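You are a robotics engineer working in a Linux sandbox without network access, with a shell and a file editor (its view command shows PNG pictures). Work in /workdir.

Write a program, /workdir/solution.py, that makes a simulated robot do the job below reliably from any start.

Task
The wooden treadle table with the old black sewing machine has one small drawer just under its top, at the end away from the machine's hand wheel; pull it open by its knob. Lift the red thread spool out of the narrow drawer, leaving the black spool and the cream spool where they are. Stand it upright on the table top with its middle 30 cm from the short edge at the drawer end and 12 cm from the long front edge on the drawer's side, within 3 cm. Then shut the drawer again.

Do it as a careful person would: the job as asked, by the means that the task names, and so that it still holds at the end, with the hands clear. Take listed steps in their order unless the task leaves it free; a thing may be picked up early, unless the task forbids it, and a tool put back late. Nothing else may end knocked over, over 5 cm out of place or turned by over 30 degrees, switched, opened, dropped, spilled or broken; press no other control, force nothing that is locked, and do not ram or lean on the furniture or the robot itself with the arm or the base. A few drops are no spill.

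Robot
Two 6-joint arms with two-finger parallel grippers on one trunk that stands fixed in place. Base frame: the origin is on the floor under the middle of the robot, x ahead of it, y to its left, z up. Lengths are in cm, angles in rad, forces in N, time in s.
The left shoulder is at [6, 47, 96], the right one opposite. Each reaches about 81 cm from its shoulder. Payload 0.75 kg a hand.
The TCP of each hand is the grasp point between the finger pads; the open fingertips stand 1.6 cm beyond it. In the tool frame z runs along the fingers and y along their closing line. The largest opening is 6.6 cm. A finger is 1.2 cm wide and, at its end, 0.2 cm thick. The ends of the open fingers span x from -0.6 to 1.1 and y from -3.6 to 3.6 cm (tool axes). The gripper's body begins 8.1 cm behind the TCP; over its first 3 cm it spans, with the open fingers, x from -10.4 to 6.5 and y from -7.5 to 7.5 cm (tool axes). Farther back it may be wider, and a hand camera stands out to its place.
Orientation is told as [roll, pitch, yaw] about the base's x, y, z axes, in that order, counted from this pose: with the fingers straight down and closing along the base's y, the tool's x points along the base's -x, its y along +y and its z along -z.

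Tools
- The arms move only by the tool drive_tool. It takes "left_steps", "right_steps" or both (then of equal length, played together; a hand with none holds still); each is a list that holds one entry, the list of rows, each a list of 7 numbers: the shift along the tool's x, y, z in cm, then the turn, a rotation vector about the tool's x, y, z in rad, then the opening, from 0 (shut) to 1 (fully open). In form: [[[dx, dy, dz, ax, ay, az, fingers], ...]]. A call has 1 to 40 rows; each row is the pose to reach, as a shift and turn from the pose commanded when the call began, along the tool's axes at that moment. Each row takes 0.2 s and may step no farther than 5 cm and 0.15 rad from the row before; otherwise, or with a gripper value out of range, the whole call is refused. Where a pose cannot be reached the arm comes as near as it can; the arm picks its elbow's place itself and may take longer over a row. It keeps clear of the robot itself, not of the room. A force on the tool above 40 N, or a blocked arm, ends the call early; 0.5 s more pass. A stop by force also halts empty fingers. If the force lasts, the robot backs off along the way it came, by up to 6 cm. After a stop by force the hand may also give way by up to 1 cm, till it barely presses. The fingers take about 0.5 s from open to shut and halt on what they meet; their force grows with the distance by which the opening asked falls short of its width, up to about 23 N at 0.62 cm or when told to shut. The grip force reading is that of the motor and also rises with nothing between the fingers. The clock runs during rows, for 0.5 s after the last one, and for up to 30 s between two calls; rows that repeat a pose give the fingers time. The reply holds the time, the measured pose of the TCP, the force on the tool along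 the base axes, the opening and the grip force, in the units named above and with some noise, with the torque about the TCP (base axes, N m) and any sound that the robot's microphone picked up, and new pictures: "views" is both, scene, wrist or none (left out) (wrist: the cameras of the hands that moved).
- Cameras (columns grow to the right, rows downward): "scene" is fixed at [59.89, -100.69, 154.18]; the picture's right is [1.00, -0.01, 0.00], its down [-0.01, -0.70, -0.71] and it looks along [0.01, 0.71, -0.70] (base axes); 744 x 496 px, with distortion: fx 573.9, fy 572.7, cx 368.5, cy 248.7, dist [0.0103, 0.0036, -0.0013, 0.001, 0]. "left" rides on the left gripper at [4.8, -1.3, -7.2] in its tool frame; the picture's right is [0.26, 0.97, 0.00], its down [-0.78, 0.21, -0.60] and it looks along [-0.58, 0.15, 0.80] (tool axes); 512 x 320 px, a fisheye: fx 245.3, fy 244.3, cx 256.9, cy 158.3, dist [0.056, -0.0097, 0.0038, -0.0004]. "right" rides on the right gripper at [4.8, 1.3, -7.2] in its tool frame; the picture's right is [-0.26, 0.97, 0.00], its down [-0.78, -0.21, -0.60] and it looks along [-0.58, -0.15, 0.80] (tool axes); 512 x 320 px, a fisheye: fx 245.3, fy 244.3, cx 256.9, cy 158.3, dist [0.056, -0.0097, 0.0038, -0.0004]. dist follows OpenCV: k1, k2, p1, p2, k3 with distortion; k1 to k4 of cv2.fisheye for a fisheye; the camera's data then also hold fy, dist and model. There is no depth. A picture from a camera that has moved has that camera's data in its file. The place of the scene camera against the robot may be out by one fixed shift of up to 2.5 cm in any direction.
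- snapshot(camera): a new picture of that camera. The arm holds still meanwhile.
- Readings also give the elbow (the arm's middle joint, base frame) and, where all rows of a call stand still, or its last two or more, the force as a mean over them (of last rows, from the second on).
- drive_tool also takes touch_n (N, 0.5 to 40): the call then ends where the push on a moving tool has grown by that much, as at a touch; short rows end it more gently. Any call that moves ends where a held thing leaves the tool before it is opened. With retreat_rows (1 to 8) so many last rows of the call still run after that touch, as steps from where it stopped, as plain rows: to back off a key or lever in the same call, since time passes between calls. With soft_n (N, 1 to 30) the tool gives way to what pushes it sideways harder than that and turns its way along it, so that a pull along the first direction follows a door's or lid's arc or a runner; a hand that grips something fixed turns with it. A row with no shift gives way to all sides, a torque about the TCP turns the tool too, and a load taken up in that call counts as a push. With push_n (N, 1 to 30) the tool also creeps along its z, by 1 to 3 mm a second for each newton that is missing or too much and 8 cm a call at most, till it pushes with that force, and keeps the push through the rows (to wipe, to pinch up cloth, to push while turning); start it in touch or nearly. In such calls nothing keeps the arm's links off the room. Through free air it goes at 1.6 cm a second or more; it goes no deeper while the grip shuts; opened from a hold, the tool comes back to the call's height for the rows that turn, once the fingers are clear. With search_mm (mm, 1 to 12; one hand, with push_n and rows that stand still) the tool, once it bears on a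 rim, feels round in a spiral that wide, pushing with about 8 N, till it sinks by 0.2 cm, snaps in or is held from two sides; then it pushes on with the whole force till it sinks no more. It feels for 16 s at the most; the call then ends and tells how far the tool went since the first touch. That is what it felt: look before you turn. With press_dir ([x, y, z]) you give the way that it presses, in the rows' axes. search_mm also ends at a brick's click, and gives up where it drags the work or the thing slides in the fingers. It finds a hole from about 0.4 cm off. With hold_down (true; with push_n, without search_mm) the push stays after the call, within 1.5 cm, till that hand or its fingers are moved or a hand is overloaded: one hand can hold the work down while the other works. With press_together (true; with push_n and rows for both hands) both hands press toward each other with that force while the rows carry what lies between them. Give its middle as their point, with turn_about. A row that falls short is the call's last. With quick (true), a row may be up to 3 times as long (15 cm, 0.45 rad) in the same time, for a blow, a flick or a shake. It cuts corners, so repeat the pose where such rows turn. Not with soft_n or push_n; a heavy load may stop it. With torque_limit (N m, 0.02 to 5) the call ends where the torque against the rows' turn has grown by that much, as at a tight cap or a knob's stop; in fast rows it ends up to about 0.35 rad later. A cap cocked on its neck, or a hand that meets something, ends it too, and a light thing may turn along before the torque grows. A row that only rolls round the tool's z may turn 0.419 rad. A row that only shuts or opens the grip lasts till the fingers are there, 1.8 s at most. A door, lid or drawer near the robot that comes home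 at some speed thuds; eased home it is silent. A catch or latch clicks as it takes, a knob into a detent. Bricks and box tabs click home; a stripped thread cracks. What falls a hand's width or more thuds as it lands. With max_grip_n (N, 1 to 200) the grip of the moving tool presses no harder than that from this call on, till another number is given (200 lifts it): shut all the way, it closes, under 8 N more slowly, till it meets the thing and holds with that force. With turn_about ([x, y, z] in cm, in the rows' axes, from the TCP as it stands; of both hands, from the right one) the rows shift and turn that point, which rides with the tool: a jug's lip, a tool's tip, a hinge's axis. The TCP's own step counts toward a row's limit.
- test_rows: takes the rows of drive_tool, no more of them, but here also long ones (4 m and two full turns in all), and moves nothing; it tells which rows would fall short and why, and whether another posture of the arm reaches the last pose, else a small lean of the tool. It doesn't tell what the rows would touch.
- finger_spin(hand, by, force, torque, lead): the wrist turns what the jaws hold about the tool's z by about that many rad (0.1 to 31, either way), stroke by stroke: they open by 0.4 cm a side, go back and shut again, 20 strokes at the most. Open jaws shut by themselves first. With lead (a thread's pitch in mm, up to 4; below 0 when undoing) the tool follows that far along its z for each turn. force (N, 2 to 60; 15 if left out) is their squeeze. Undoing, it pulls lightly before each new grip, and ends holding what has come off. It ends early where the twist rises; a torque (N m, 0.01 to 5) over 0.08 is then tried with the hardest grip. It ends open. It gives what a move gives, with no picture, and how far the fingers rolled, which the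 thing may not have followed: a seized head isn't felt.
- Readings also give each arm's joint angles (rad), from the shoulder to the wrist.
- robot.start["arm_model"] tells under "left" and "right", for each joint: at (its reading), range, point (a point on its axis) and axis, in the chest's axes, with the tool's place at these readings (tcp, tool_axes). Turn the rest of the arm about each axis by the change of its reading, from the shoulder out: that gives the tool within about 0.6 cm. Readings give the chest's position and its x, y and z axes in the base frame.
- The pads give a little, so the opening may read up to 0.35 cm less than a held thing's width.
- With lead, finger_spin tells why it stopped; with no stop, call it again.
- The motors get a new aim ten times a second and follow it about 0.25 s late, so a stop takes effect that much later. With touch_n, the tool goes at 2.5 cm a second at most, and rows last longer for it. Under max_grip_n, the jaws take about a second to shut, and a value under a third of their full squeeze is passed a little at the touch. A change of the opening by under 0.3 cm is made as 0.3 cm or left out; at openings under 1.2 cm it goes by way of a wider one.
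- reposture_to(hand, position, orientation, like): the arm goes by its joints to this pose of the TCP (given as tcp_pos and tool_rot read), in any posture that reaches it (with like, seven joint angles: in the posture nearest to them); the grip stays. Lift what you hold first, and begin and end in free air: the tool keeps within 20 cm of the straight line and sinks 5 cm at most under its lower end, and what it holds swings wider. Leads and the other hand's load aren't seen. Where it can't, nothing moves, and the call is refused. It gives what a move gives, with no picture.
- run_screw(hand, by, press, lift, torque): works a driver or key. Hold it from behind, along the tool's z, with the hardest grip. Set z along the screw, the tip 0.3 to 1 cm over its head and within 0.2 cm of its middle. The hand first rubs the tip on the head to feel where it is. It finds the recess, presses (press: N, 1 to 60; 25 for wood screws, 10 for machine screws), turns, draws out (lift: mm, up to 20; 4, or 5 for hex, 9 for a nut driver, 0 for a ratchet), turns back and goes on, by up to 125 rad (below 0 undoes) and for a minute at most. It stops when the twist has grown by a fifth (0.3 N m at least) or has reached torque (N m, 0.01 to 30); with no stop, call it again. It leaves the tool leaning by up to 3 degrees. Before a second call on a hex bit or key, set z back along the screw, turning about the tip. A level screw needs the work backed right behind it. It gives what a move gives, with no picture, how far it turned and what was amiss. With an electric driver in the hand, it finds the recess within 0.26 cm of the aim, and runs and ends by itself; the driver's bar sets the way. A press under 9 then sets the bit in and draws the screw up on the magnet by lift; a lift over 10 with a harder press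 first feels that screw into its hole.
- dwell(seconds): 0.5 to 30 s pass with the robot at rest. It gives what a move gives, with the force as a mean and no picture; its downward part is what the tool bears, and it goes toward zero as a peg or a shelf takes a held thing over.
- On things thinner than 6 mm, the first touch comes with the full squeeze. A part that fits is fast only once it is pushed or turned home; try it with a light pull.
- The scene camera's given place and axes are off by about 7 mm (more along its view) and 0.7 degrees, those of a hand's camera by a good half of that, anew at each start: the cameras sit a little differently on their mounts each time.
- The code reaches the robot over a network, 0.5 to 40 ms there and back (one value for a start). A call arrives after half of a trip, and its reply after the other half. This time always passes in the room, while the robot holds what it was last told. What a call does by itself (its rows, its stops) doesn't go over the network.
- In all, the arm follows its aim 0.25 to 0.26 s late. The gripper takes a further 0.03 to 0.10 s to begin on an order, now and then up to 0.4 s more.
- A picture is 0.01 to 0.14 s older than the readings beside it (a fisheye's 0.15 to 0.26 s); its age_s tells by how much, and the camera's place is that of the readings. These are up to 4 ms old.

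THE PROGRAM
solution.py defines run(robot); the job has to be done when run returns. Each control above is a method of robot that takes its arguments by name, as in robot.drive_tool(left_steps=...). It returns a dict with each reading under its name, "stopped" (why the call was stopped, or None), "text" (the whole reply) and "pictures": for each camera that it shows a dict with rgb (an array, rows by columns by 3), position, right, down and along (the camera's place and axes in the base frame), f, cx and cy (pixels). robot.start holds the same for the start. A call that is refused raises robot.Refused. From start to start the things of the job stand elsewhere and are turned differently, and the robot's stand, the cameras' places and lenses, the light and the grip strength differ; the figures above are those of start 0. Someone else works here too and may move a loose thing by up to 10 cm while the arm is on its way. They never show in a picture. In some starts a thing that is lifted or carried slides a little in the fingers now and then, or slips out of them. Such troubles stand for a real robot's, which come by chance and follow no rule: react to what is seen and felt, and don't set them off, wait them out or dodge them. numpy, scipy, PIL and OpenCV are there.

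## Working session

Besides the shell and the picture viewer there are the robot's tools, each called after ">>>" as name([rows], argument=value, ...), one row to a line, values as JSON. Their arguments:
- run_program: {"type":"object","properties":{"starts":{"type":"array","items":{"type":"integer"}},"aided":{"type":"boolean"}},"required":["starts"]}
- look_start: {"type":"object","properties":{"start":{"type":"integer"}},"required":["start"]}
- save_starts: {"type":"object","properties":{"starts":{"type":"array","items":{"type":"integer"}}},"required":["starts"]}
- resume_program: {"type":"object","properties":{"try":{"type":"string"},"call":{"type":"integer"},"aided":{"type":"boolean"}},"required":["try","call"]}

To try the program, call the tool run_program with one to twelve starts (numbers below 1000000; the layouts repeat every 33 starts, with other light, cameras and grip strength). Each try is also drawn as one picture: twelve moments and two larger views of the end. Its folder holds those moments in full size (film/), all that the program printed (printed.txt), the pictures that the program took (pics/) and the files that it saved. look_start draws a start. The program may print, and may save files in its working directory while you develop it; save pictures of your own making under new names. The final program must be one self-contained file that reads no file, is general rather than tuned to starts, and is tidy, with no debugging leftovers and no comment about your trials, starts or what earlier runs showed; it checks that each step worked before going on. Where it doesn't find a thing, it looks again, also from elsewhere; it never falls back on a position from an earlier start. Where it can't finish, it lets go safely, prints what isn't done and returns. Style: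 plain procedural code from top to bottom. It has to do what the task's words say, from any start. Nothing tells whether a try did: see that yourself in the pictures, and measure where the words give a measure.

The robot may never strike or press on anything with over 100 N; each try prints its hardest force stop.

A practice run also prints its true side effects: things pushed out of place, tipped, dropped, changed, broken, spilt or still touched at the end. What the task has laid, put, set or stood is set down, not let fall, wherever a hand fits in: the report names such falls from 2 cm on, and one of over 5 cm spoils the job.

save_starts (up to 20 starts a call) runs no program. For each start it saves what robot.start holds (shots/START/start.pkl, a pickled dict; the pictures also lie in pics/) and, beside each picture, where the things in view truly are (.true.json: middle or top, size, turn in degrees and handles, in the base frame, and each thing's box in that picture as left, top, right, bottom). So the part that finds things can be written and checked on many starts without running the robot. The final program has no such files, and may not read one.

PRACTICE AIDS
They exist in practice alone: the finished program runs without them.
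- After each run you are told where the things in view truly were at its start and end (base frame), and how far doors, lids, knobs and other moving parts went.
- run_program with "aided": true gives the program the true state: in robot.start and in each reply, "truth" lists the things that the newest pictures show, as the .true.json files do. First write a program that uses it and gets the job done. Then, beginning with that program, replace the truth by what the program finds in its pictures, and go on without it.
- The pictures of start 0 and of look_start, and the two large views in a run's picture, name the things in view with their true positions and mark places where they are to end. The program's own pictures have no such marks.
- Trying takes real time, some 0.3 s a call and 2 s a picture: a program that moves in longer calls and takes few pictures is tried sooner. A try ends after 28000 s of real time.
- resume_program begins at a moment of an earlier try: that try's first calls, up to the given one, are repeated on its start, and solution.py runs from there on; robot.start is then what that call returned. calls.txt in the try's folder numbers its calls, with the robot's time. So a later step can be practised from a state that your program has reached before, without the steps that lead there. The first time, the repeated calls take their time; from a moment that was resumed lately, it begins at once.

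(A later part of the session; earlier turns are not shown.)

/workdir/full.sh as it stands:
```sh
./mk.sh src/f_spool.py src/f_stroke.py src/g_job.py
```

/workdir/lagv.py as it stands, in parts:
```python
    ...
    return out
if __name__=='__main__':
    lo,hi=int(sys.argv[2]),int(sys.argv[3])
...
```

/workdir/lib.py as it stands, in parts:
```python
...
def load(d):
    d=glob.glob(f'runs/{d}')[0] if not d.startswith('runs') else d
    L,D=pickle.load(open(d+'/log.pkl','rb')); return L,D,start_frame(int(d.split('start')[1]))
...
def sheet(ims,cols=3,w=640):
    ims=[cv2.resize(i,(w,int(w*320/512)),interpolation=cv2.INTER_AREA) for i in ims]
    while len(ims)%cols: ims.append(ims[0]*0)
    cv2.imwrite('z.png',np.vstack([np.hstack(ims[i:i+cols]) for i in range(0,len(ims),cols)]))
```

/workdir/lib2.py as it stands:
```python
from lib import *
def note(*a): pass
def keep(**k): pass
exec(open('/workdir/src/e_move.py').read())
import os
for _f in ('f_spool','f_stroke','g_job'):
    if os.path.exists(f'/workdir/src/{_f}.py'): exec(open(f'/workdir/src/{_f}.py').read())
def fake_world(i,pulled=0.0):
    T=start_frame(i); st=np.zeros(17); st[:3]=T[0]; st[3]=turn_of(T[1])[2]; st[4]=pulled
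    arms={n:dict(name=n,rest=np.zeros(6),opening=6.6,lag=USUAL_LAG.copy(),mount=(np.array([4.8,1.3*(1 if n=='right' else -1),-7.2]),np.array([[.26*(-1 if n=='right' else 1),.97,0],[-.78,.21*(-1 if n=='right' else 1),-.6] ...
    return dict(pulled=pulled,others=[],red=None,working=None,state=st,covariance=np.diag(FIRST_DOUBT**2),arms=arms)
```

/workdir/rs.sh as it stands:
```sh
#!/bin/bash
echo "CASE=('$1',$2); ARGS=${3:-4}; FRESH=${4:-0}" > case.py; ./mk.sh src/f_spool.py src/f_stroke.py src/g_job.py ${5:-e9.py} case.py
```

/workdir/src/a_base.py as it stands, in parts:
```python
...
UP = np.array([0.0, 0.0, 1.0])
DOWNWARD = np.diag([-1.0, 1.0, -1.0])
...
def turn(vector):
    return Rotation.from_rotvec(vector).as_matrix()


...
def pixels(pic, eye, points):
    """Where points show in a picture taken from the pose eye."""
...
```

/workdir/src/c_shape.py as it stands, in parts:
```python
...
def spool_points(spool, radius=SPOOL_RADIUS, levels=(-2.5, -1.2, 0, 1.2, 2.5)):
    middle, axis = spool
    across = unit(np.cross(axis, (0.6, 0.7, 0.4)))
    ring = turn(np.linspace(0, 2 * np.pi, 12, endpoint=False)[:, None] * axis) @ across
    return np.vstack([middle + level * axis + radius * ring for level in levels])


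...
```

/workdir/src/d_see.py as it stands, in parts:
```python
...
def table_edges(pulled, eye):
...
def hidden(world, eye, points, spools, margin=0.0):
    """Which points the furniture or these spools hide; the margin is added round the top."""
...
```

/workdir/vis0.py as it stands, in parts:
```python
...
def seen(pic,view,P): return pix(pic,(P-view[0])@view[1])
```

View /workdir/runs/039_start18/film.png

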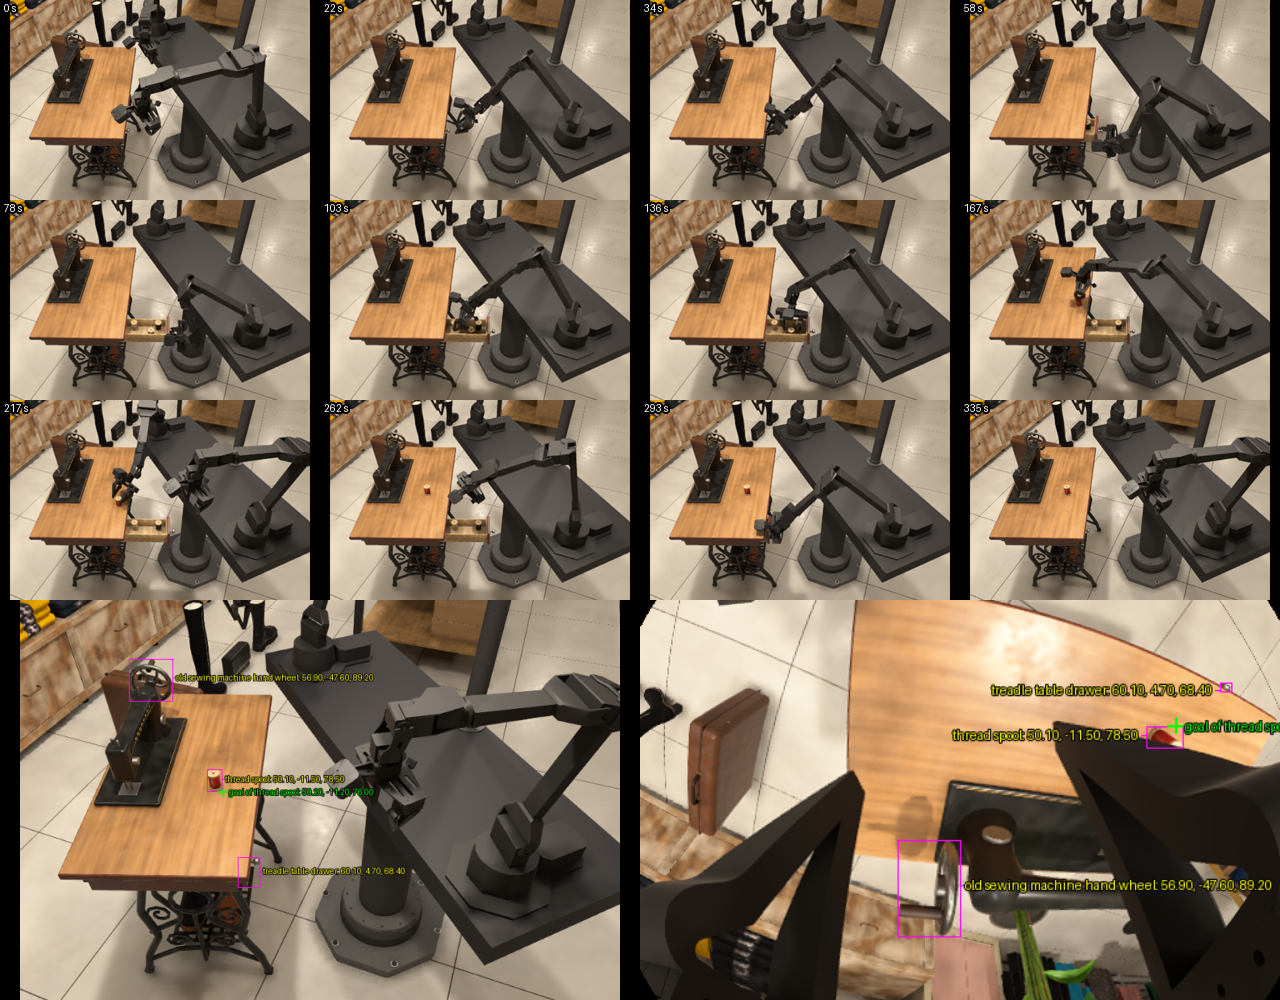

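```bash
cd /workdir && python3 - <<'E'
import pickle,numpy as np,solution as S
log,data=pickle.load(open('runs/039_start18/log.pkl','rb')); T=None
for i,(n,k,r) in enumerate(log):
    tr=r.get('truth') or []
    for t in tr:
        if t['name']=='treadle table top' and T is None:
            Rt=S.turn(np.radians(t['yaw']+90)*S.UP); T=np.array(t['top'])+Rt@[-21.75,37.96,0],Rt
    if i in (50,52,54,56,60,64,75,78,94,99,101,103,109,138,140) or 141<i<160:
        print(i,n,r.get('t'),len(k.get('left_steps',[[]])[0]),[(((np.array(t['centre'])-T[0])@T[1]).round(1)[:2].tolist(),t['yaw'],t['tilt']) for t in tr if 'spool' in t['name'] and t['centre'][2]<75],[ {a:b for a,b in t.items() if 'slid' in a or 'joint' in a or 'pos' in a} for t in tr if 'drawer' in t['name']], r.get('sound',''))
print([t for t in log[152][2]['truth']]); print(log[152][2]['text'][-500:])
E
sed -n '/^\[145\]/,/^\[160\]/p' runs/039_start18/notes.txt | cut -c1-150; ls runs/039_start18/pics | tail -12
```

```text
50 snapshot None 0 [([-3.2, -14.3], -135.0, 0)] [{}] 
52 snapshot None 0 [([-11.7, -9.4], 102.0, 0), ([-3.2, -14.3], -135.0, 0), ([-15.2, -14.4], -135.0, 0)] [{}] 
54 snapshot None 0 [([-11.7, -9.4], 102.0, 0), ([-15.2, -14.4], -135.0, 0), ([-3.2, -14.3], -135.0, 0)] [{}] 
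56 snapshot None 0 [([-11.7, -9.4], 102.0, 0), ([-3.2, -14.3], -135.0, 0), ([-15.2, -14.4], -135.0, 0)] [{}] 
60 snapshot None 0 [([-11.7, -9.4], 102.0, 0), ([-15.2, -14.4], -135.0, 0), ([-3.2, -14.3], -135.0, 0)] [{}] 
64 snapshot None 0 [([-11.7, -9.4], 102.0, 0), ([-15.2, -14.4], -135.0, 0), ([-3.2, -14.3], -135.0, 0)] [{}] 
75 snapshot None 0 [([-11.7, -9.4], 102.0, 0), ([-15.2, -14.4], -135.0, 0), ([-3.2, -14.3], -135.0, 0)] [{}] 
78 drive_tool 149.2 12 [([-15.2, -14.4], -135.0, 0), ([-3.2, -14.3], -135.0, 0)] [{}] 
94 snapshot None 0 [([-3.2, -14.3], -135.0, 0), ([-15.2, -14.4], -135.0, 0)] [{}] 
99 snapshot None 0 [([-15.2, -14.4], -135.0, 0), ([-3.2, -14.3], -135.0, 0)] [{}] 
101 snapshot None 0 [([-3.2, -14.3], -135.0, 0), ([-15.2, -14.4], -135.0, 0)] [{}] 
103 snapshot None 0 [([-3.2, -14.3], -135.0, 0), ([-15.2, -14.4], -135.0, 0)] [{}] 
109 snapshot None 0 [([-3.2, -14.3], -135.0, 0), ([-15.2, -14.4], -135.0, 0)] [{}] 
138 snapshot None 0 [([-3.2, -14.3], -135.0, 0), ([-15.2, -14.4], -135.0, 0)] [{}] 
140 snapshot None 0 [([-3.2, -14.3], -135.0, 0), ([-15.2, -14.4], -135.0, 0)] [{}] 
142 drive_tool 262.3 16 [([-15.2, -14.4], -135.0, 0), ([-3.2, -14.3], -135.0, 0)] [{}] 
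143 snapshot None 0 [([-15.2, -14.4], -135.0, 0), ([-3.2, -14.3], -135.0, 0)] [{}] 
144 drive_tool 268.2 26 [([-3.2, -14.3], -135.0, 0), ([-15.2, -14.4], -135.0, 0)] [{}] 
145 snapshot None 0 [([-3.2, -14.3], -135.0, 0), ([-15.2, -14.4], -135.0, 0)] [{}] 
146 drive_tool 276.0 28 [([-15.2, -14.4], -135.0, 0), ([-3.2, -14.3], -135.0, 0)] [{}] 
147 snapshot None 0 [([-15.2, -14.4], -135.0, 0), ([-3.2, -14.3], -135.0, 0)] [{}] 
148 drive_tool 277.9 6 [([-15.2, -14.4], -135.0, 0), ([-3.2, -14.3], -135.0, 0)] [{}] 
149 drive_tool 279.0 3 [([-15.2, -14.4], -135.0, 0), ([-3.2, -14.3], -135.0, 0)] [{}] 
150 drive_tool 280.4 3 [([-15.2, -14.4], -135.0, 0), ([-3.2, -14.3], -135.0, 0)] [{}] 
151 drive_tool 281.7 4 [([-14.4, -14.3], -135.0, 0), ([-3.2, -14.3], -135.0, 0)] [{}] 
152 drive_tool 287.0 24 [([3.2, -14.4], -135.0, 0), ([6.4, -14.3], -135.0, 0)] [{}] 
153 drive_tool 288.1 3 [([3.7, -14.3], -135.0, 0), ([6.7, -14.3], -135.0, 0)] [{}] 
154 drive_tool 289.4 3 [([4.0, -14.3], -135.0, 0), ([7.1, -14.2], -135.0, 0)] [{}] 
155 drive_tool 290.5 3 [([4.3, -14.3], -135.0, 0), ([7.4, -14.3], -135.0, 0)] [{}] 
156 drive_tool 291.2 1 [([4.3, -14.3], -135.0, 0), ([7.4, -14.3], -135.0, 0)] [{}] 
157 drive_tool 292.6 3 [([4.3, -14.3], -135.0, 0), ([7.4, -14.3], -135.0, 0)] [{}] 
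158 drive_tool 294.1 5 [([4.3, -14.3], -135.0, 0), ([7.4, -14.3], -135.0, 0)] [{}] 
159 drive_tool 295.4 3 [([4.3, -14.3], -135.0, 0), ([7.4, -14.3], -135.0, 0)] [{}] 
[{'name': 'treadle table drawer', 'centre': [56.5, 6.4, 68.4], 'handles': [[43.5, 12.5, 68.4]], 'moves': 'slides', 'axis': [-0.91, 0.42, 0.0], 'now': 4.0, 'shut_open': [0.0, 22.5]}, {'name': 'thread spool', 'centre': [50.1, -11.5, 78.5], 'size': [3.2, 3.2, 5.0], 'yaw': 9.0, 'tilt': 0, 'foot_top_z': [76.0, 81.0]}, {'name': 'treadle table top', 'top': [55.9, -22.6, 76.0], 'size': [70.0, 38.0], 'yaw': -115.0}, {'name': 'thread spool', 'centre': [49.1, 6.6, 69.2], 'size': [3.2, 3.2, 5.0], 'yaw': -135.0, 'tilt': 0, 'foot_top_z': [66.7, 71.7]}, {'name': 'thread spool', 'centre': [52.0, 5.3, 69.2], 'size': [3.2, 3.2, 5.0], 'yaw': -135.0, 'tilt': 0, 'foot_top_z': [66.7, 71.7]}, {'name': 'old sewing machine hand wheel', 'centre': [56.9, -47.6, 89.2], 'handles': [[55.5, -50.6, 93.0]], 'moves': 'turns', 'axis': [-0.42, -0.91, 0.0], 'pivot': [57.0, -47.4, 89.0], 'now': -0.0, 'shut_open': [0.0, 360.0]}]
lbow: [28.4, 31.3, 109.72]
right_tcp_pos: [31.57, -40.42, 106.57]
right_tool_rot: [0.0, -0.019, -0.007]
right_ft_force: [3.9, 1.6, 0.4]
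right_wrist_torque: [-0.03, -0.07, -0.05]
right_gripper_width: 6.6
right_grasp_force: 0.1
right_joint angles: [0.257, -0.326, 0.0, 1.89, -0.005, 1.559, 0.262]
right_elbow: [2.2, -48.01, 126.31]
left joints allow a turn about the tool's z of: [2.094, -4.014]
chest position: [-0.02, 0.01, 96.0]
chest axes: [[1.0, 0.0, 0.0002], [0.0, 1.0, 0.0], [-0.0002, 0.0, 1.0]]
[145] look left x [0.33, -0.39, 0.26, -0.05, -1.05, -0.06, -0.0] share 0.92 sd [0.12, 0.12, 0.08] pulled 22.42 chi 6.89
[145] slide plan left 2.49 (20, -27, 1.24)
[145] path left [-22.9, -8.63, -2.05] lack 0.0
[147] look left x [0.23, 0.3, -0.02, 0.19, 0.33, 0.52, 0.0] share 0.83 sd [0.06, 0.04, 0.04] pulled 22.42 chi 3.34
[149] at knob [0.06, 0.01, -0.03, 0.0, -0.0, -0.0]
[150] knob 1.72 [0.13, 0.01, -0.07, 0.0, -0.01, 0.0]
[151]   slid 0.8 0.69 1.72 [-10.4, 7.5, 15.7] 
[152]   slid 18.84 18.76 1.72 [-13.0, 9.7, 14.2] 
[153]   slid 19.14 19.17 1.7 [-9.9, 11.6, 15.7] 
[154]   slid 19.44 19.46 1.7 [-12.1, 10.9, 16.8] 
[155]   slid 19.74 19.78 1.7 [-12.1, 11.6, 14.5] 
[160] look left x [0.05, -0.07, -0.28, 0.04, 0.87, 0.01, 0.2] share 0.75 sd [0.18, 0.09, 0.06] pulled 2.84 chi 3.86
172_left.json
172_left.png
187_left.json
187_left.png
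189_left.json
189_left.png
204_left.json
204_left.png
206_left.json
206_left.png
209_left.json
209_left.png
```

```bash
cd /workdir && cat > ride.py <<'E'
import sys,glob,os,pickle,numpy as np,solution as S
for d in sorted(glob.glob('runs/0[2-9][0-9]_start*')):
    run=os.path.basename(d)
    if int(run[:3])<int(sys.argv[1]) or not os.path.exists(d+'/log.pkl'): continue
    log,_=pickle.load(open(d+'/log.pkl','rb')); T=None; seen=[]; opened=False
    for i,(n,k,r) in enumerate(log):
        tr=r.get('truth') or []
        for t in tr:
            if t['name']=='treadle table top' and T is None:
                Rt=S.turn(np.radians(t['yaw']+90)*S.UP); T=np.array(t['top'])+Rt@[-21.75,37.96,0],Rt
        now=[t['now'] for t in tr if 'drawer' in t['name']]
        if T is None or not now: continue
        sp=[((np.array(t['centre'])-T[0])@T[1])[:2]+[now[0],-S.DRAWER_V] for t in tr if 'spool' in t['name'] and t['centre'][2]<70]
        if sp: seen.append((i,now[0],sp))
    full=[j for j,s in enumerate(seen) if s[1]>21.5]
    if not full or full[-1]==len(seen)-1: continue
    before=[p for s in seen[full[0]:full[-1]+1][-6:] for p in s[2]]
    after=[(round(s[1],1),round(min(np.linalg.norm(p-q) for q in before),1)) for s in seen[full[-1]+1:] for p in s[2]] if before else []
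    first=[p for s in seen[full[0]:full[0]+8] for p in s[2]]
    early=[round(min(np.linalg.norm(p-q) for q in first),1) for s in seen[:full[0]] for p in s[2]]
    print(run,'opening',max(early,default=None),'shutting',max([a[1] for a in after],default=None),len(after),sorted({tuple(np.round(p).astype(int).tolist()) for p in before}))
E
python3 ride.py 26
```

```text
029_start0 opening 0.0 shutting 0.1 36 [(16, -3), (28, -3)]
029_start19 opening 0.0 shutting 0.1 36 [(14, -2), (26, -2)]
029_start28 opening 0.1 shutting 0.1 11 [(19, -3)]
029_start6 opening 0.1 shutting 0.1 96 [(11, -1), (23, -1)]
029_start8 opening 0.1 shutting 0.1 66 [(5, 1), (17, 1)]
031_start1 opening 0.0 shutting 0.1 88 [(5, 1), (17, 1)]
031_start12 opening 0.1 shutting 0.1 36 [(12, -3), (28, -3)]
031_start14 opening 0.1 shutting 0.1 45 [(17, -3), (29, -3)]
031_start17 opening 0.0 shutting 0.1 85 [(5, 1), (17, 1)]
031_start23 opening 0.1 shutting 0.1 62 [(9, 3), (22, 3)]
035_start10 opening 0.1 shutting 0.1 30 [(11, -1), (23, -1)]
035_start11 opening 0.1 shutting 0.1 94 [(12, -1), (24, -1)]
035_start13 opening 0.1 shutting 0.1 62 [(11, -1), (23, -1)]
035_start2 opening None shutting 0.1 68 [(9, 3), (21, 3)]
035_start3 opening 0.1 shutting 0.1 18 [(17, -3), (29, -3)]
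035_start5 opening 5.0 shutting 0.1 64 [(5, 1), (6, 1), (17, 1), (18, 1)]
035_start7 opening 0.1 shutting 0.1 75 [(16, -3), (28, -3)]
035_start9 opening 0.1 shutting 0.1 39 [(16, -3), (28, -3)]
039_start15 opening 0.1 shutting 0.1 41 [(16, -3), (28, -3)]
039_start18 opening None shutting 3.1 40 [(7, -3), (19, -3)]
039_start20 opening None shutting 0.1 22 [(12, -1), (24, -1)]
039_start21 opening None shutting 0.1 64 [(13, -2), (25, -2)]
039_start24 opening None shutting 0.1 62 [(6, 1), (18, 1)]
039_start25 opening 0.1 shutting 0.1 44 [(16, -3), (28, -3)]
039_start26 opening None shutting 0.1 32 [(7, -3), (19, -3)]
039_start27 opening 0.1 shutting 0.1 18 [(14, -2), (26, -2)]
039_start29 opening None shutting 0.1 62 [(12, -1), (24, -1)]
039_start31 opening 0.0 shutting 0.0 44 [(5, 1), (17, 1)]
039_start32 opening 0.1 shutting 0.1 27 [(9, 3), (21, 3)]
```

```bash
cd /workdir && cat > e11.py <<'E'
def run(robot):
    def show(label, r):
        print(label, [t['now'] for t in r['truth'] if 'drawer' in t['name']], sorted([t['centre'], t['foot_top_z']] for t in r['truth'] if 'spool' in t['name'] and t['centre'][2] < 72))
    show('start', robot.start)
    R = Rotation.from_euler('xyz', robot.start['left_tool_rot']).as_matrix() @ DOWNWARD
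    way = R.T @ np.array([0.906, -0.423, 0])
    for d in (1.0, 0.7, -1.2, 1.2, 1.0):
        r = robot.drive_tool(left_steps=[[[*(way * d * (i + 1) / 3).tolist(), 0, 0, 0, 0.0] for i in range(3)]])
        show(d, robot.snapshot(camera='left'))
E
./rs.sh 039_start18 150 0 0 e11.py
```

```text
(no output)
```

>>> resume_program(try="039_start18", call=150, aided=true)

```text
start 18: the program ran to its end; ended at 286 s after 10 calls; force stops 0; side effects: treadle drawer is still touched; picture: runs/040_start18/film.png
truly, at the start (base frame, cm): treadle table drawer middle [60.1, 4.7, 68.4], slid to 0.0 (shut 0.0, open 22.5); treadle table top top [55.9, -22.6, 76.0], turned -115.0 degrees
truly, at the end (base frame, cm): treadle table drawer middle [41.8, 13.3, 68.4], slid to 20.14 (shut 0.0, open 22.5); thread spool middle [50.1, -11.5, 78.5], turned 9.0 degrees; treadle table top top [55.9, -22.6, 76.0], turned -115.0 degrees; thread spool middle [34.5, 13.5, 69.2], turned -135.0 degrees; thread spool middle [43.3, 9.4, 69.2], turned -135.0 degrees; old sewing machine hand wheel middle [56.9, -47.6, 89.2], turned to -0.0 degrees (shut 0.0, open 360.0)
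truly, parts that move: treadle table drawer slides from 0 (shut) to 225 (open) mm: 0 at the start, 0 to 225 on the way, 201.4 at the end; old sewing machine hand wheel turns from 0 (shut) to 360 (open) degrees: -0 at the start, -0 to -0 on the way, -0 at the end
start [22.41] []
1.0 [21.7] []
0.7 [21.06] []
-1.2 [21.23] []
1.2 [20.95] []
1.0 [20.14] []
```

```bash
cd /workdir && cat s8.py; cat src/d_spools.py
```

```text
from lib2 import *
L,D=pickle.load(open('runs/'+sys.argv[1]+'/log.pkl','rb'))
ims=[]
for n in map(int,sys.argv[2:]):
    d=[d for d in D if d['n']==n and d['kind']=='look'][0]
    pic=L[n][2]['pictures'][d['hand']]; p=pic['rgb'][...,::-1]; im=cv2.resize((255*(p/255.)**.55).astype('u1'),None,fx=2,fy=2,interpolation=cv2.INTER_CUBIC)
    w=dict(pulled=d['pulled'],others=[],red=None); e=table_edges(d['pulled'],d['eye'][0]); e=e[~hidden(w,d['eye'][0],e[:,:3],[])]
    for uv,r in zip(pixels(pic,d['eye'],e[:,:3]),e[:,10]): cv2.circle(im,tuple(int(x) for x in uv*2+.5),2,(0,255,0) if r else (255,0,255),-1)
    cv2.putText(im,str(n),(5,20),0,.7,(0,255,0),2); ims.append(im)
sheet(ims,1,1024)
# ---------------------------------------------------------------- finding the spools

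def arc(radius, level, count, spread=np.pi):
    """Points on a spool, each with its outward side, in the axes: toward the camera, across, along the spool."""
    angles = (np.arange(count) + 0.5) * 2 * spread / count - spread
    outward = np.c_[np.cos(angles), np.sin(angles), np.zeros(count)]
    return np.c_[radius * outward + level * UP, outward]


SPOOL_RIMS = np.vstack([arc(SPOOL_RADIUS, 2.5, 20), arc(SPOOL_RADIUS, 2.1, 6, 1.0),
                        arc(THREAD_RADIUS, -2.1, 6, 1.0), arc(SPOOL_RADIUS, -2.5, 6, 1.2)])
SPOOL_HOLE = np.vstack([arc(0.12, 2.5, 3), arc(0.55, 2.5, 6)])
SPOOL_THREAD = np.vstack([arc(THREAD_RADIUS, level, 3, 1.1) for level in (-1.85, -1.4, -0.5, 0.5, 1.2, 1.6)])
SPOOL_WOOD = np.vstack([arc(SPOOL_RADIUS, 2.3, 3, 1.1), arc(SPOOL_RADIUS, -2.3, 3, 1.1), arc(1.0, 2.5, 3)])


def spool_signs(world, view, middles, axes, known, reach):
    """For each of these places: how well the view shows a spool's outline there, and how much red thread."""
    eye = view['eye']
    offset = eye[0] - middles
    axes = axes * np.sign((offset * axes).sum(1, keepdims=True))
    across = unit(np.cross(axes, offset))
    frames = np.stack([np.cross(across, axes), across, axes], 1)
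    aside, above = (frames[:, 0] * offset).sum(1)[:, None], (axes * offset).sum(1)[:, None]
    lean = np.minimum(THREAD_RADIUS / aside, 0.95) * np.ones(12)
    outward = np.stack([lean, np.sqrt(1 - lean**2) * np.repeat([-1, 1], 6), 0 * lean], -1)
    sides = np.concatenate([THREAD_RADIUS * outward + np.tile(np.linspace(-1.8, 1.8, 6), 2)[:, None] * UP, outward], -1)

    def shown(local):
        points = middles[:, None] + local[..., :3] @ frames
        uv = pixels(view, eye, points)
        share = (2.5 - local[..., 2]) / np.maximum(above - local[..., 2], 1e-3)
        shaded = np.hypot(local[..., 0] + share * (aside - local[..., 0]), local[..., 1] * (1 - share)) < SPOOL_RADIUS + 0.1
        shaded = np.where(local[..., 2] < 2, shaded, above < 3)
        return points, uv, clear_in(view, uv) & ~hidden(world, eye[0], points, known, 0.15) & ~shaded

    outline = 0.0
    for local, tangents in ((SPOOL_RIMS, np.cross(UP, SPOOL_RIMS[:, 3:]) @ frames), (sides, axes[:, None])):
        points, uv, seen = shown(local)
        tangent = reach * unit(pixels(view, eye, points + 0.05 * tangents) - uv)
        normal = tangent[..., ::-1] * [1, -1]
        crosswise, lengthwise = [np.linalg.norm(sample(view['tones'], uv + step) - sample(view['tones'], uv - step), axis=-1)
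                                 for step in (normal, tangent)]
        outline += (seen * ((crosswise - lengthwise) / (crosswise + lengthwise + 8) - 0.15)).sum(1)
    _, uv, seen = shown(SPOOL_HOLE)
    light = sample(view['tones'], uv)[..., 0]
    dark = np.sort(light[:, 3:], 1)[:, 1] / light[:, :3].mean(1)
    outline += seen.all(1) * (8 * ramp(dark, 1.0, 1.5) - 1)
    thread = 0.0
    for local, weight in ((SPOOL_THREAD, 1), (SPOOL_WOOD, -1)):
        _, uv, seen = shown(local)
        thread += weight * (seen * (ramp(sample(view['red'], uv), 0.03, 0.22) - 0.15)).sum(1)
    return outline, thread


def best_spool(world, views, middles, axes, known, reach):
    """The likeliest of these places, its score, and the part of that which red thread gives."""
    axes = np.broadcast_to(axes, middles.shape)
    outline, thread = np.sum([spool_signs(world, view, middles, axes, known, reach) for view in views], axis=0)
    score = outline + 0.7 * thread
    for middle, _ in known:
        score[np.linalg.norm(middles - middle, axis=1) < 2.8] = -99
    best = np.argmax(score)
    return (middles[best], axes[best]), score[best], thread[best]


def level_grid(low, high, level, step):
    ticks = [np.arange(a, b + 1e-6, step) for a, b in zip(low, high)]
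    return np.stack(np.meshgrid(*ticks, [level]), -1).reshape(-1, 3)


def drawer_grid(world, level, step):
    room = WALL_INNER - SPOOL_RADIUS + 0.2
    return level_grid((DRAWER_FRONT + 1.3 - world['pulled'], DRAWER_V - room),
                      (DRAWER_BACK - 1.3 - world['pulled'], DRAWER_V + room), level, step)


def refine_spool(world, views, spool, known, span=0.3):
    for span, step, reach in ((span, 0.1, 3.0), (0.12, 0.03, 1.5)):
        middles = level_grid(spool[0][:2] - span, spool[0][:2] + span, spool[0][2], step)
        axes = [spool[1]] if upright(spool[1]) else turn(np.linspace(-step, step, 5)[:, None] * UP) @ spool[1]
        fit = max((best_spool(world, views, middles, axis, known, reach) for axis in axes), key=lambda fit: fit[1])
        spool = fit[0]
    return fit


def find_standing(world, views):
    """The spools that stand in the drawer, each with its score and how red it is."""
    found, grid = [], drawer_grid(world, STANDING_LEVEL, 0.25)
    for _ in range(3):
        known = [spool for spool, _, _ in found]
        spool, score, _ = best_spool(world, views, grid, UP, known, 3.5)
        if score > 6:
            found.append(refine_spool(world, views, spool, known))
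    note('standing', *[np.r_[s[0][:2], a, b] for s, a, b in found])  # DEV
    return found


def find_red_on(world, views, grid, known):
    """The red spool, standing or lying where the views are reddest over this grid on a surface."""
    points, redness = grid[None] + SPOOL_RADIUS * UP, 0.0
    for view in views:
        uv = pixels(view, view['eye'], points)
        patches = cv2.blur(ramp(view['red'], 0.18, 0.33), (13, 13))
        redness += sample(patches, uv) * clear_in(view, uv) * ~hidden(world, view['eye'][0], points, known)
    place, fits = grid[np.argmax(redness)], []
    for axis in (UP, *level_way(np.arange(0.0, 180, 12))):
        middles = level_grid(place[:2] - 3.3, place[:2] + 3.3, place[2] + half_height(axis), 0.3)
        fits.append(best_spool(world, views, middles, axis, known, 3.5))
    return refine_spool(world, views, max(fits, key=likelihood)[0], known)


def likelihood(fit):
    """A half hidden spool is taken to stand unless it looks much more like a lying one."""
    return fit[1] + 6 * upright(fit[0][1])


def is_red(fit):
    return fit[1] + fit[2] > 20 and fit[2] > 4
```

```bash
cd /workdir && cat > s11.py <<'E'
from lib2 import *
def truthT(L):
    for n,k,r in L:
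        for t in r.get('truth') or []:
            if t['name']=='treadle table top':
                Rt=turn(np.radians(t['yaw']+90)*UP); return np.array(t['top'])+Rt@[-21.75,37.96,0],Rt
if __name__=='__main__':
  ims=[]
  for arg in sys.argv[1:]:
    run,n=arg.split('/'); n=int(n); L,D=pickle.load(open('runs/'+run+'/log.pkl','rb')); T=truthT(L)
    d=[d for d in D if d['n']==n and d['kind']=='look'][0]
    pic=L[n][2]['pictures'][d['hand']]; p=pic['rgb'][...,::-1]; im=cv2.resize((255*(p/255.)**.7).astype('u1'),None,fx=2,fy=2,interpolation=cv2.INTER_CUBIC)
    w=dict(pulled=d['pulled'],others=[],red=None); e=table_edges(d['pulled'],d['eye'][0]); e=e[~hidden(w,d['eye'][0],e[:,:3],[])]
    for uv,r in zip(pixels(pic,d['eye'],e[:,:3]),e[:,10]): cv2.circle(im,tuple(int(x) for x in uv*2+.5),2,(0,255,0) if r else (255,0,255),-1)
    for t in L[n][2]['truth']:
        if 'spool' in t['name']:
            c=(np.array(t['centre'])-T[0])@T[1]
            for uv in pixels(pic,d['eye'],spool_points((c,UP),levels=(-2.5,2.5))): cv2.circle(im,tuple(int(x) for x in uv*2+.5),2,(255,255,0),-1)
    cv2.putText(im,arg,(5,20),0,.7,(0,255,0),2); ims.append(im)
  sheet(ims,1,1024)
E
python3 s11.py 039_start18/60 039_start18/103; grep -E "^\[(5[0-9]|6[0-4]|9[0-9]|10[0-9])\] look" runs/039_start18/notes.txt | cut -c1-150
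```

```text
[50] look left x [0.12, 0.29, -0.24, 0.33, -0.28, 0.58, 0.03] share 0.54 sd [0.24, 0.08, 0.1] pulled 22.53 chi 3.15
[52] look left x [0.29, -0.08, 0.64, 0.31, -0.14, -0.96, -0.23] share 0.83 sd [0.16, 0.13, 0.09] pulled 22.3 chi 10.11
[54] look left x [0.05, 0.01, 0.03, 0.43, 0.82, -0.04, 0.07] share 0.95 sd [0.15, 0.09, 0.09] pulled 22.37 chi 3.17
[56] look left x [-0.23, -0.02, -0.31, 0.83, -0.41, 1.49, 0.02] share 0.88 sd [0.19, 0.08, 0.05] pulled 22.38 chi 12.02
[58] look left x [-0.53, -0.11, -0.24, 1.07, 0.52, 0.23, 0.03] share 0.85 sd [0.16, 0.08, 0.05] pulled 22.41 chi 8.81
[60] look left x [-0.24, -0.39, -0.34, -0.28, 0.52, 0.16, -0.02] share 0.6299999952316284 sd [0.19, 0.2, 0.17] pulled 22.39 chi 5.9
[64] look left x [-0.2, -0.27, -0.25, -0.14, 0.38, 0.07, -0.01] share 0.4300000071525574 sd [0.2, 0.21, 0.17] pulled 22.38 chi 3.06
[92] look left x [0.12, 0.31, 0.4, 0.78, -0.74, 0.48, -0.0] share 0.98 sd [0.12, 0.23, 0.23] pulled 22.38 chi 7.45
[94] look left x [0.44, 0.39, 0.3, 0.51, -0.35, 0.16, -0.02] share 0.98 sd [0.08, 0.18, 0.12] pulled 22.36 chi 7.59
[97] look right x [2.48, -0.53, -1.19, -1.46, 0.74, -0.61, 0.03] share 0.89 sd [0.11, 0.21, 0.11] pulled 22.39 chi 8.42
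[99] look right x [0.27, -0.16, -0.02, 0.08, 0.21, 0.34, 0.03] share 0.86 sd [0.13, 0.22, 0.13] pulled 22.43 chi 1.74
[101] look right x [0.57, 0.4, 0.23, 0.44, -0.45, -1.07, 0.02] share 0.99 sd [0.13, 0.29, 0.2] pulled 22.44 chi 4.44
[103] look right x [0.21, 0.06, -0.04, 0.04, 0.06, -0.24, -0.0] share 1.0 sd [0.13, 0.28, 0.2] pulled 22.44 chi 0.76
[109] look right x [0.1, 0.09, 0.05, 0.2, -0.1, -0.03, -0.0] share 0.99 sd [0.13, 0.28, 0.2] pulled 22.44 chi 0.36
```

View /workdir/z.png

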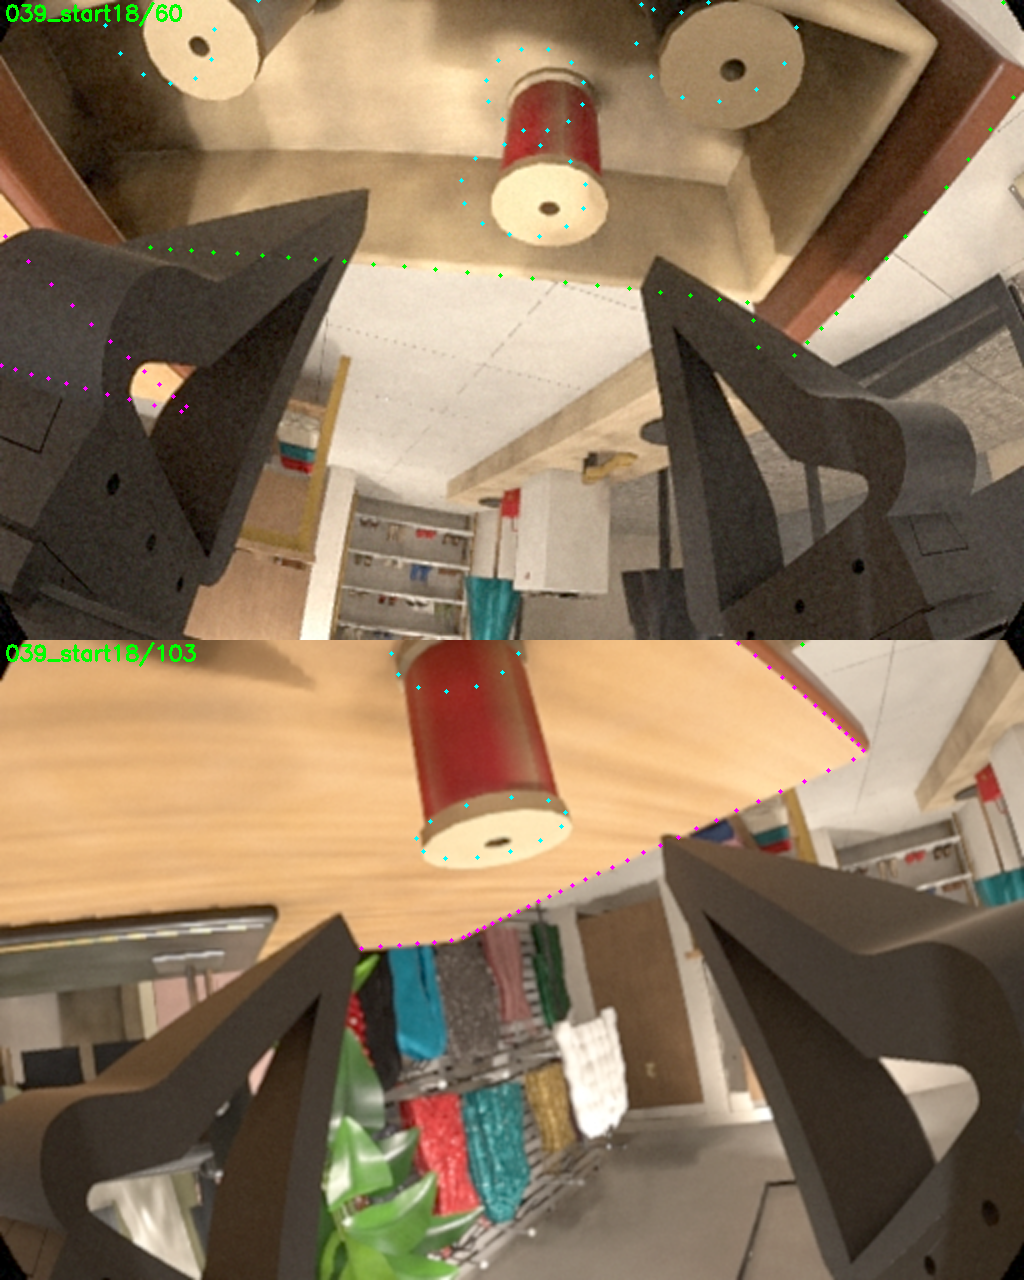

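```bash
cd /workdir && ./full.sh && python3 -c "import solution"
```

```text
(no output)
```

>>> run_program(starts=[33,34,37,39,41,45,47,49,50,56,61,63], aided=true)

```text
start 33: the program ran to its end; ended at 720 s after 310 calls; force stops 0; side effects: none; picture: runs/041_start33/film.png
truly, at the start (base frame, cm): treadle table drawer middle [59.1, 5.8, 68.4], slid to 0.0 (shut 0.0, open 22.5); treadle table top top [75.5, -16.5, 76.0], turned -70.0 degrees
truly, at the end (base frame, cm): treadle table drawer middle [59.1, 5.8, 68.4], slid to 0.0 (shut 0.0, open 22.5); thread spool middle [62.9, -12.1, 78.5], turned 115.0 degrees; treadle table top top [75.5, -16.5, 76.0], turned -70.0 degrees
truly, parts that move: treadle table drawer slides from 0 (shut) to 225 (open) mm: 0 at the start, 0 to 225 on the way, 0 at the end; old sewing machine hand wheel turns from 0 (shut) to 360 (open) degrees: -0 at the start, -0 to -0 on the way, -0 at the end
Done: the red spool stands at its place and the drawer is shut.

start 34: the program ran to its end; ended at 490 s after 240 calls; force stops 0; side effects: none; picture: runs/041_start34/film.png
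truly, at the start (base frame, cm): treadle table drawer middle [59.1, 5.8, 68.4], slid to 0.0 (shut 0.0, open 22.5); treadle table top top [75.5, -16.5, 76.0], turned -70.0 degrees
truly, at the end (base frame, cm): treadle table drawer middle [59.1, 5.8, 68.4], slid to 0.0 (shut 0.0, open 22.5); thread spool middle [63.9, -12.6, 78.5], turned 11.0 degrees; treadle table top top [75.5, -16.5, 76.0], turned -70.0 degrees
truly, parts that move: treadle table drawer slides from 0 (shut) to 225 (open) mm: 0 at the start, 0 to 225 on the way, 0 at the end; old sewing machine hand wheel turns from 0 (shut) to 360 (open) degrees: -0 at the start, -0 to -0 on the way, -0 at the end
Done: the red spool stands at its place and the drawer is shut.

start 37: the program ran to its end; ended at 215 s after 88 calls; force stops 0; side effects: none; picture: runs/041_start37/film.png
truly, at the start (base frame, cm): treadle table drawer middle [60.1, -2.3, 68.4], slid to 0.0 (shut 0.0, open 22.5); treadle table top top [55.9, -29.7, 76.0], turned -115.0 degrees; old sewing machine hand wheel middle [56.9, -54.6, 89.2], turned to -0.0 degrees (shut 0.0, open 360.0)
truly, at the end (base frame, cm): treadle table drawer middle [39.7, 7.2, 68.4], slid to 22.5 (shut 0.0, open 22.5); thread spool middle [53.3, 4.1, 69.2], turned 19.0 degrees; treadle table top top [55.9, -29.7, 76.0], turned -115.0 degrees; old sewing machine hand wheel middle [56.9, -54.6, 89.2], turned to -0.0 degrees (shut 0.0, open 360.0)
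truly, parts that move: treadle table drawer slides from 0 (shut) to 225 (open) mm: 0 at the start, 0 to 225 on the way, 225 at the end; old sewing machine hand wheel turns from 0 (shut) to 360 (open) degrees: -0 at the start, -0 to -0 on the way, -0 at the end
Stopped because there is no room to take the red spool. Not done: stand the red spool at its place; shut the drawer.

start 39: the program ran to its end; ended at 540 s after 275 calls; force stops 1, the hardest at 40 N; side effects: none; picture: runs/041_start39/film.png
truly, at the start (base frame, cm): treadle table drawer middle [59.1, 10.8, 68.4], slid to 0.0 (shut 0.0, open 22.5); treadle table top top [75.5, -11.5, 76.0], turned -70.0 degrees
truly, at the end (base frame, cm): treadle table drawer middle [59.1, 10.8, 68.4], slid to 0.0 (shut 0.0, open 22.5); thread spool middle [63.5, -7.5, 78.5], turned -35.0 degrees; treadle table top top [75.5, -11.5, 76.0], turned -70.0 degrees
truly, parts that move: treadle table drawer slides from 0 (shut) to 225 (open) mm: 0 at the start, 0 to 225 on the way, 0 at the end; old sewing machine hand wheel turns from 0 (shut) to 360 (open) degrees: -0 at the start, -0 to -0 on the way, -0 at the end
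Done: the red spool stands at its place and the drawer is shut.

start 41: the program ran to its end; ended at 533 s after 258 calls; force stops 1, the hardest at 40 N; side effects: none; picture: runs/041_start41/film.png
truly, at the start (base frame, cm): treadle table drawer middle [60.1, -2.3, 68.4], slid to 0.0 (shut 0.0, open 22.5); treadle table top top [55.9, -29.7, 76.0], turned -115.0 degrees
truly, at the end (base frame, cm): treadle table drawer middle [60.1, -2.3, 68.4], slid to 0.0 (shut 0.0, open 22.5); thread spool middle [50.5, -18.0, 78.5], turned -88.0 degrees; treadle table top top [55.9, -29.7, 76.0], turned -115.0 degrees; old sewing machine hand wheel middle [56.9, -54.6, 89.2], turned to -0.0 degrees (shut 0.0, open 360.0)
truly, parts that move: treadle table drawer slides from 0 (shut) to 225 (open) mm: 0 at the start, 0 to 225 on the way, 0 at the end; old sewing machine hand wheel turns from 0 (shut) to 360 (open) degrees: -0 at the start, -0 to -0 on the way, -0 at the end
Done: the red spool stands at its place and the drawer is shut.

start 45: the program ran to its end; ended at 682 s after 326 calls; force stops 1, the hardest at 40 N; side effects: none; picture: runs/041_start45/film.png
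truly, at the start (base frame, cm): treadle table drawer middle [59.1, 5.8, 68.4], slid to 0.0 (shut 0.0, open 22.5); treadle table top top [75.5, -16.5, 76.0], turned -70.0 degrees
truly, at the end (base frame, cm): treadle table drawer middle [59.1, 5.8, 68.4], slid to -0.0 (shut 0.0, open 22.5); thread spool middle [63.6, -12.3, 78.5], turned 96.0 degrees; treadle table top top [75.5, -16.5, 76.0], turned -70.0 degrees
truly, parts that move: treadle table drawer slides from 0 (shut) to 225 (open) mm: 0 at the start, 0 to 225 on the way, -0 at the end; old sewing machine hand wheel turns from 0 (shut) to 360 (open) degrees: -0 at the start, -0 to -0 on the way, -0 at the end
Done: the red spool stands at its place and the drawer is shut.

start 47: the program ran to its end; ended at 413 s after 215 calls; force stops 1, the hardest at 40 N; side effects: none; picture: runs/041_start47/film.png
truly, at the start (base frame, cm): treadle table drawer middle [60.1, -2.3, 68.4], slid to 0.0 (shut 0.0, open 22.5); treadle table top top [55.9, -29.7, 76.0], turned -115.0 degrees
truly, at the end (base frame, cm): treadle table drawer middle [60.1, -2.3, 68.4], slid to -0.0 (shut 0.0, open 22.5); thread spool middle [50.5, -18.0, 78.5], turned 74.0 degrees; treadle table top top [55.9, -29.7, 76.0], turned -115.0 degrees; old sewing machine hand wheel middle [56.9, -54.6, 89.2], turned to -0.0 degrees (shut 0.0, open 360.0)
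truly, parts that move: treadle table drawer slides from 0 (shut) to 225 (open) mm: 0 at the start, 0 to 225 on the way, -0 at the end; old sewing machine hand wheel turns from 0 (shut) to 360 (open) degrees: -0 at the start, -0 to -0 on the way, -0 at the end
Done: the red spool stands at its place and the drawer is shut.

start 49: the program ran to its end; ended at 366 s after 150 calls; force stops 1, the hardest at 40 N; side effects: none; picture: runs/041_start49/film.png
truly, at the start (base frame, cm): treadle table drawer middle [59.1, 5.9, 68.4], slid to 0.0 (shut 0.0, open 22.5); treadle table top top [75.5, -16.5, 76.0], turned -70.0 degrees
truly, at the end (base frame, cm): treadle table drawer middle [38.0, -1.8, 68.4], slid to 22.5 (shut 0.0, open 22.5); thread spool middle [48.8, 5.2, 69.2], turned -134.0 degrees; treadle table top top [75.5, -16.5, 76.0], turned -70.0 degrees
truly, parts that move: treadle table drawer slides from 0 (shut) to 225 (open) mm: 0 at the start, 0 to 225 on the way, 225 at the end
Stopped because there is no room to take the red spool. Not done: stand the red spool at its place; shut the drawer.

start 50: the program ran to its end; ended at 730 s after 340 calls; force stops 0; side effects: none; picture: runs/041_start50/film.png
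truly, at the start (base frame, cm): treadle table drawer middle [59.1, 10.8, 68.4], slid to 0.0 (shut 0.0, open 22.5); treadle table top top [75.5, -11.5, 76.0], turned -70.0 degrees
truly, at the end (base frame, cm): treadle table drawer middle [59.1, 10.8, 68.4], slid to -0.0 (shut 0.0, open 22.5); thread spool middle [63.5, -7.4, 78.5], turned 104.0 degrees; treadle table top top [75.5, -11.5, 76.0], turned -70.0 degrees
truly, parts that move: treadle table drawer slides from 0 (shut) to 225 (open) mm: 0 at the start, 0 to 225 on the way, -0 at the end; old sewing machine hand wheel turns from 0 (shut) to 360 (open) degrees: -0 at the start, -0 to -0 on the way, -0 at the end
Done: the red spool stands at its place and the drawer is shut.

start 56: the program ran to its end; ended at 429 s after 206 calls; force stops 1, the hardest at 40 N; side effects: none; picture: runs/041_start56/film.png
truly, at the start (base frame, cm): treadle table drawer middle [60.1, -2.3, 68.4], slid to 0.0 (shut 0.0, open 22.5); treadle table top top [55.9, -29.7, 76.0], turned -115.0 degrees
truly, at the end (base frame, cm): treadle table drawer middle [60.1, -2.3, 68.4], slid to -0.0 (shut 0.0, open 22.5); thread spool middle [50.8, -18.3, 78.5], turned 120.0 degrees; treadle table top top [55.9, -29.7, 76.0], turned -115.0 degrees; old sewing machine hand wheel middle [56.9, -54.6, 89.2], turned to -0.0 degrees (shut 0.0, open 360.0)
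truly, parts that move: treadle table drawer slides from 0 (shut) to 225 (open) mm: 0 at the start, 0 to 225 on the way, -0 at the end; old sewing machine hand wheel turns from 0 (shut) to 360 (open) degrees: -0 at the start, -0 to -0 on the way, -0 at the end
Done: the red spool stands at its place and the drawer is shut.

start 61: the program ran to its end; ended at 385 s after 186 calls; force stops 0; side effects: none; picture: runs/041_start61/film.png
truly, at the start (base frame, cm): treadle table drawer middle [59.1, 5.8, 68.4], slid to 0.0 (shut 0.0, open 22.5); treadle table top top [75.5, -16.5, 76.0], turned -70.0 degrees
truly, at the end (base frame, cm): treadle table drawer middle [59.1, 5.8, 68.4], slid to -0.0 (shut 0.0, open 22.5); thread spool middle [63.6, -12.2, 78.5], turned -5.0 degrees; treadle table top top [75.5, -16.5, 76.0], turned -70.0 degrees
truly, parts that move: treadle table drawer slides from 0 (shut) to 225 (open) mm: 0 at the start, 0 to 220 on the way, -0 at the end; old sewing machine hand wheel turns from 0 (shut) to 360 (open) degrees: -0 at the start, -0 to -0 on the way, -0 at the end
Done: the red spool stands at its place and the drawer is shut.

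start 63: the program ran to its end; ended at 420 s after 203 calls; force stops 0; side effects: none; picture: runs/041_start63/film.png
truly, at the start (base frame, cm): treadle table drawer middle [60.1, -2.3, 68.4], slid to 0.0 (shut 0.0, open 22.5); treadle table top top [55.9, -29.7, 76.0], turned -115.0 degrees
truly, at the end (base frame, cm): treadle table drawer middle [60.1, -2.3, 68.4], slid to -0.0 (shut 0.0, open 22.5); thread spool middle [49.6, -18.2, 78.5], turned 95.0 degrees; treadle table top top [55.9, -29.7, 76.0], turned -115.0 degrees; old sewing machine hand wheel middle [56.9, -54.6, 89.2], turned to -0.0 degrees (shut 0.0, open 360.0)
truly, parts that move: treadle table drawer slides from 0 (shut) to 225 (open) mm: 0 at the start, 0 to 221.1 on the way, -0 at the end; old sewing machine hand wheel turns from 0 (shut) to 360 (open) degrees: -0 at the start, -0 to -0 on the way, -0 at the end
Done: the red spool stands at its place and the drawer is shut.
```

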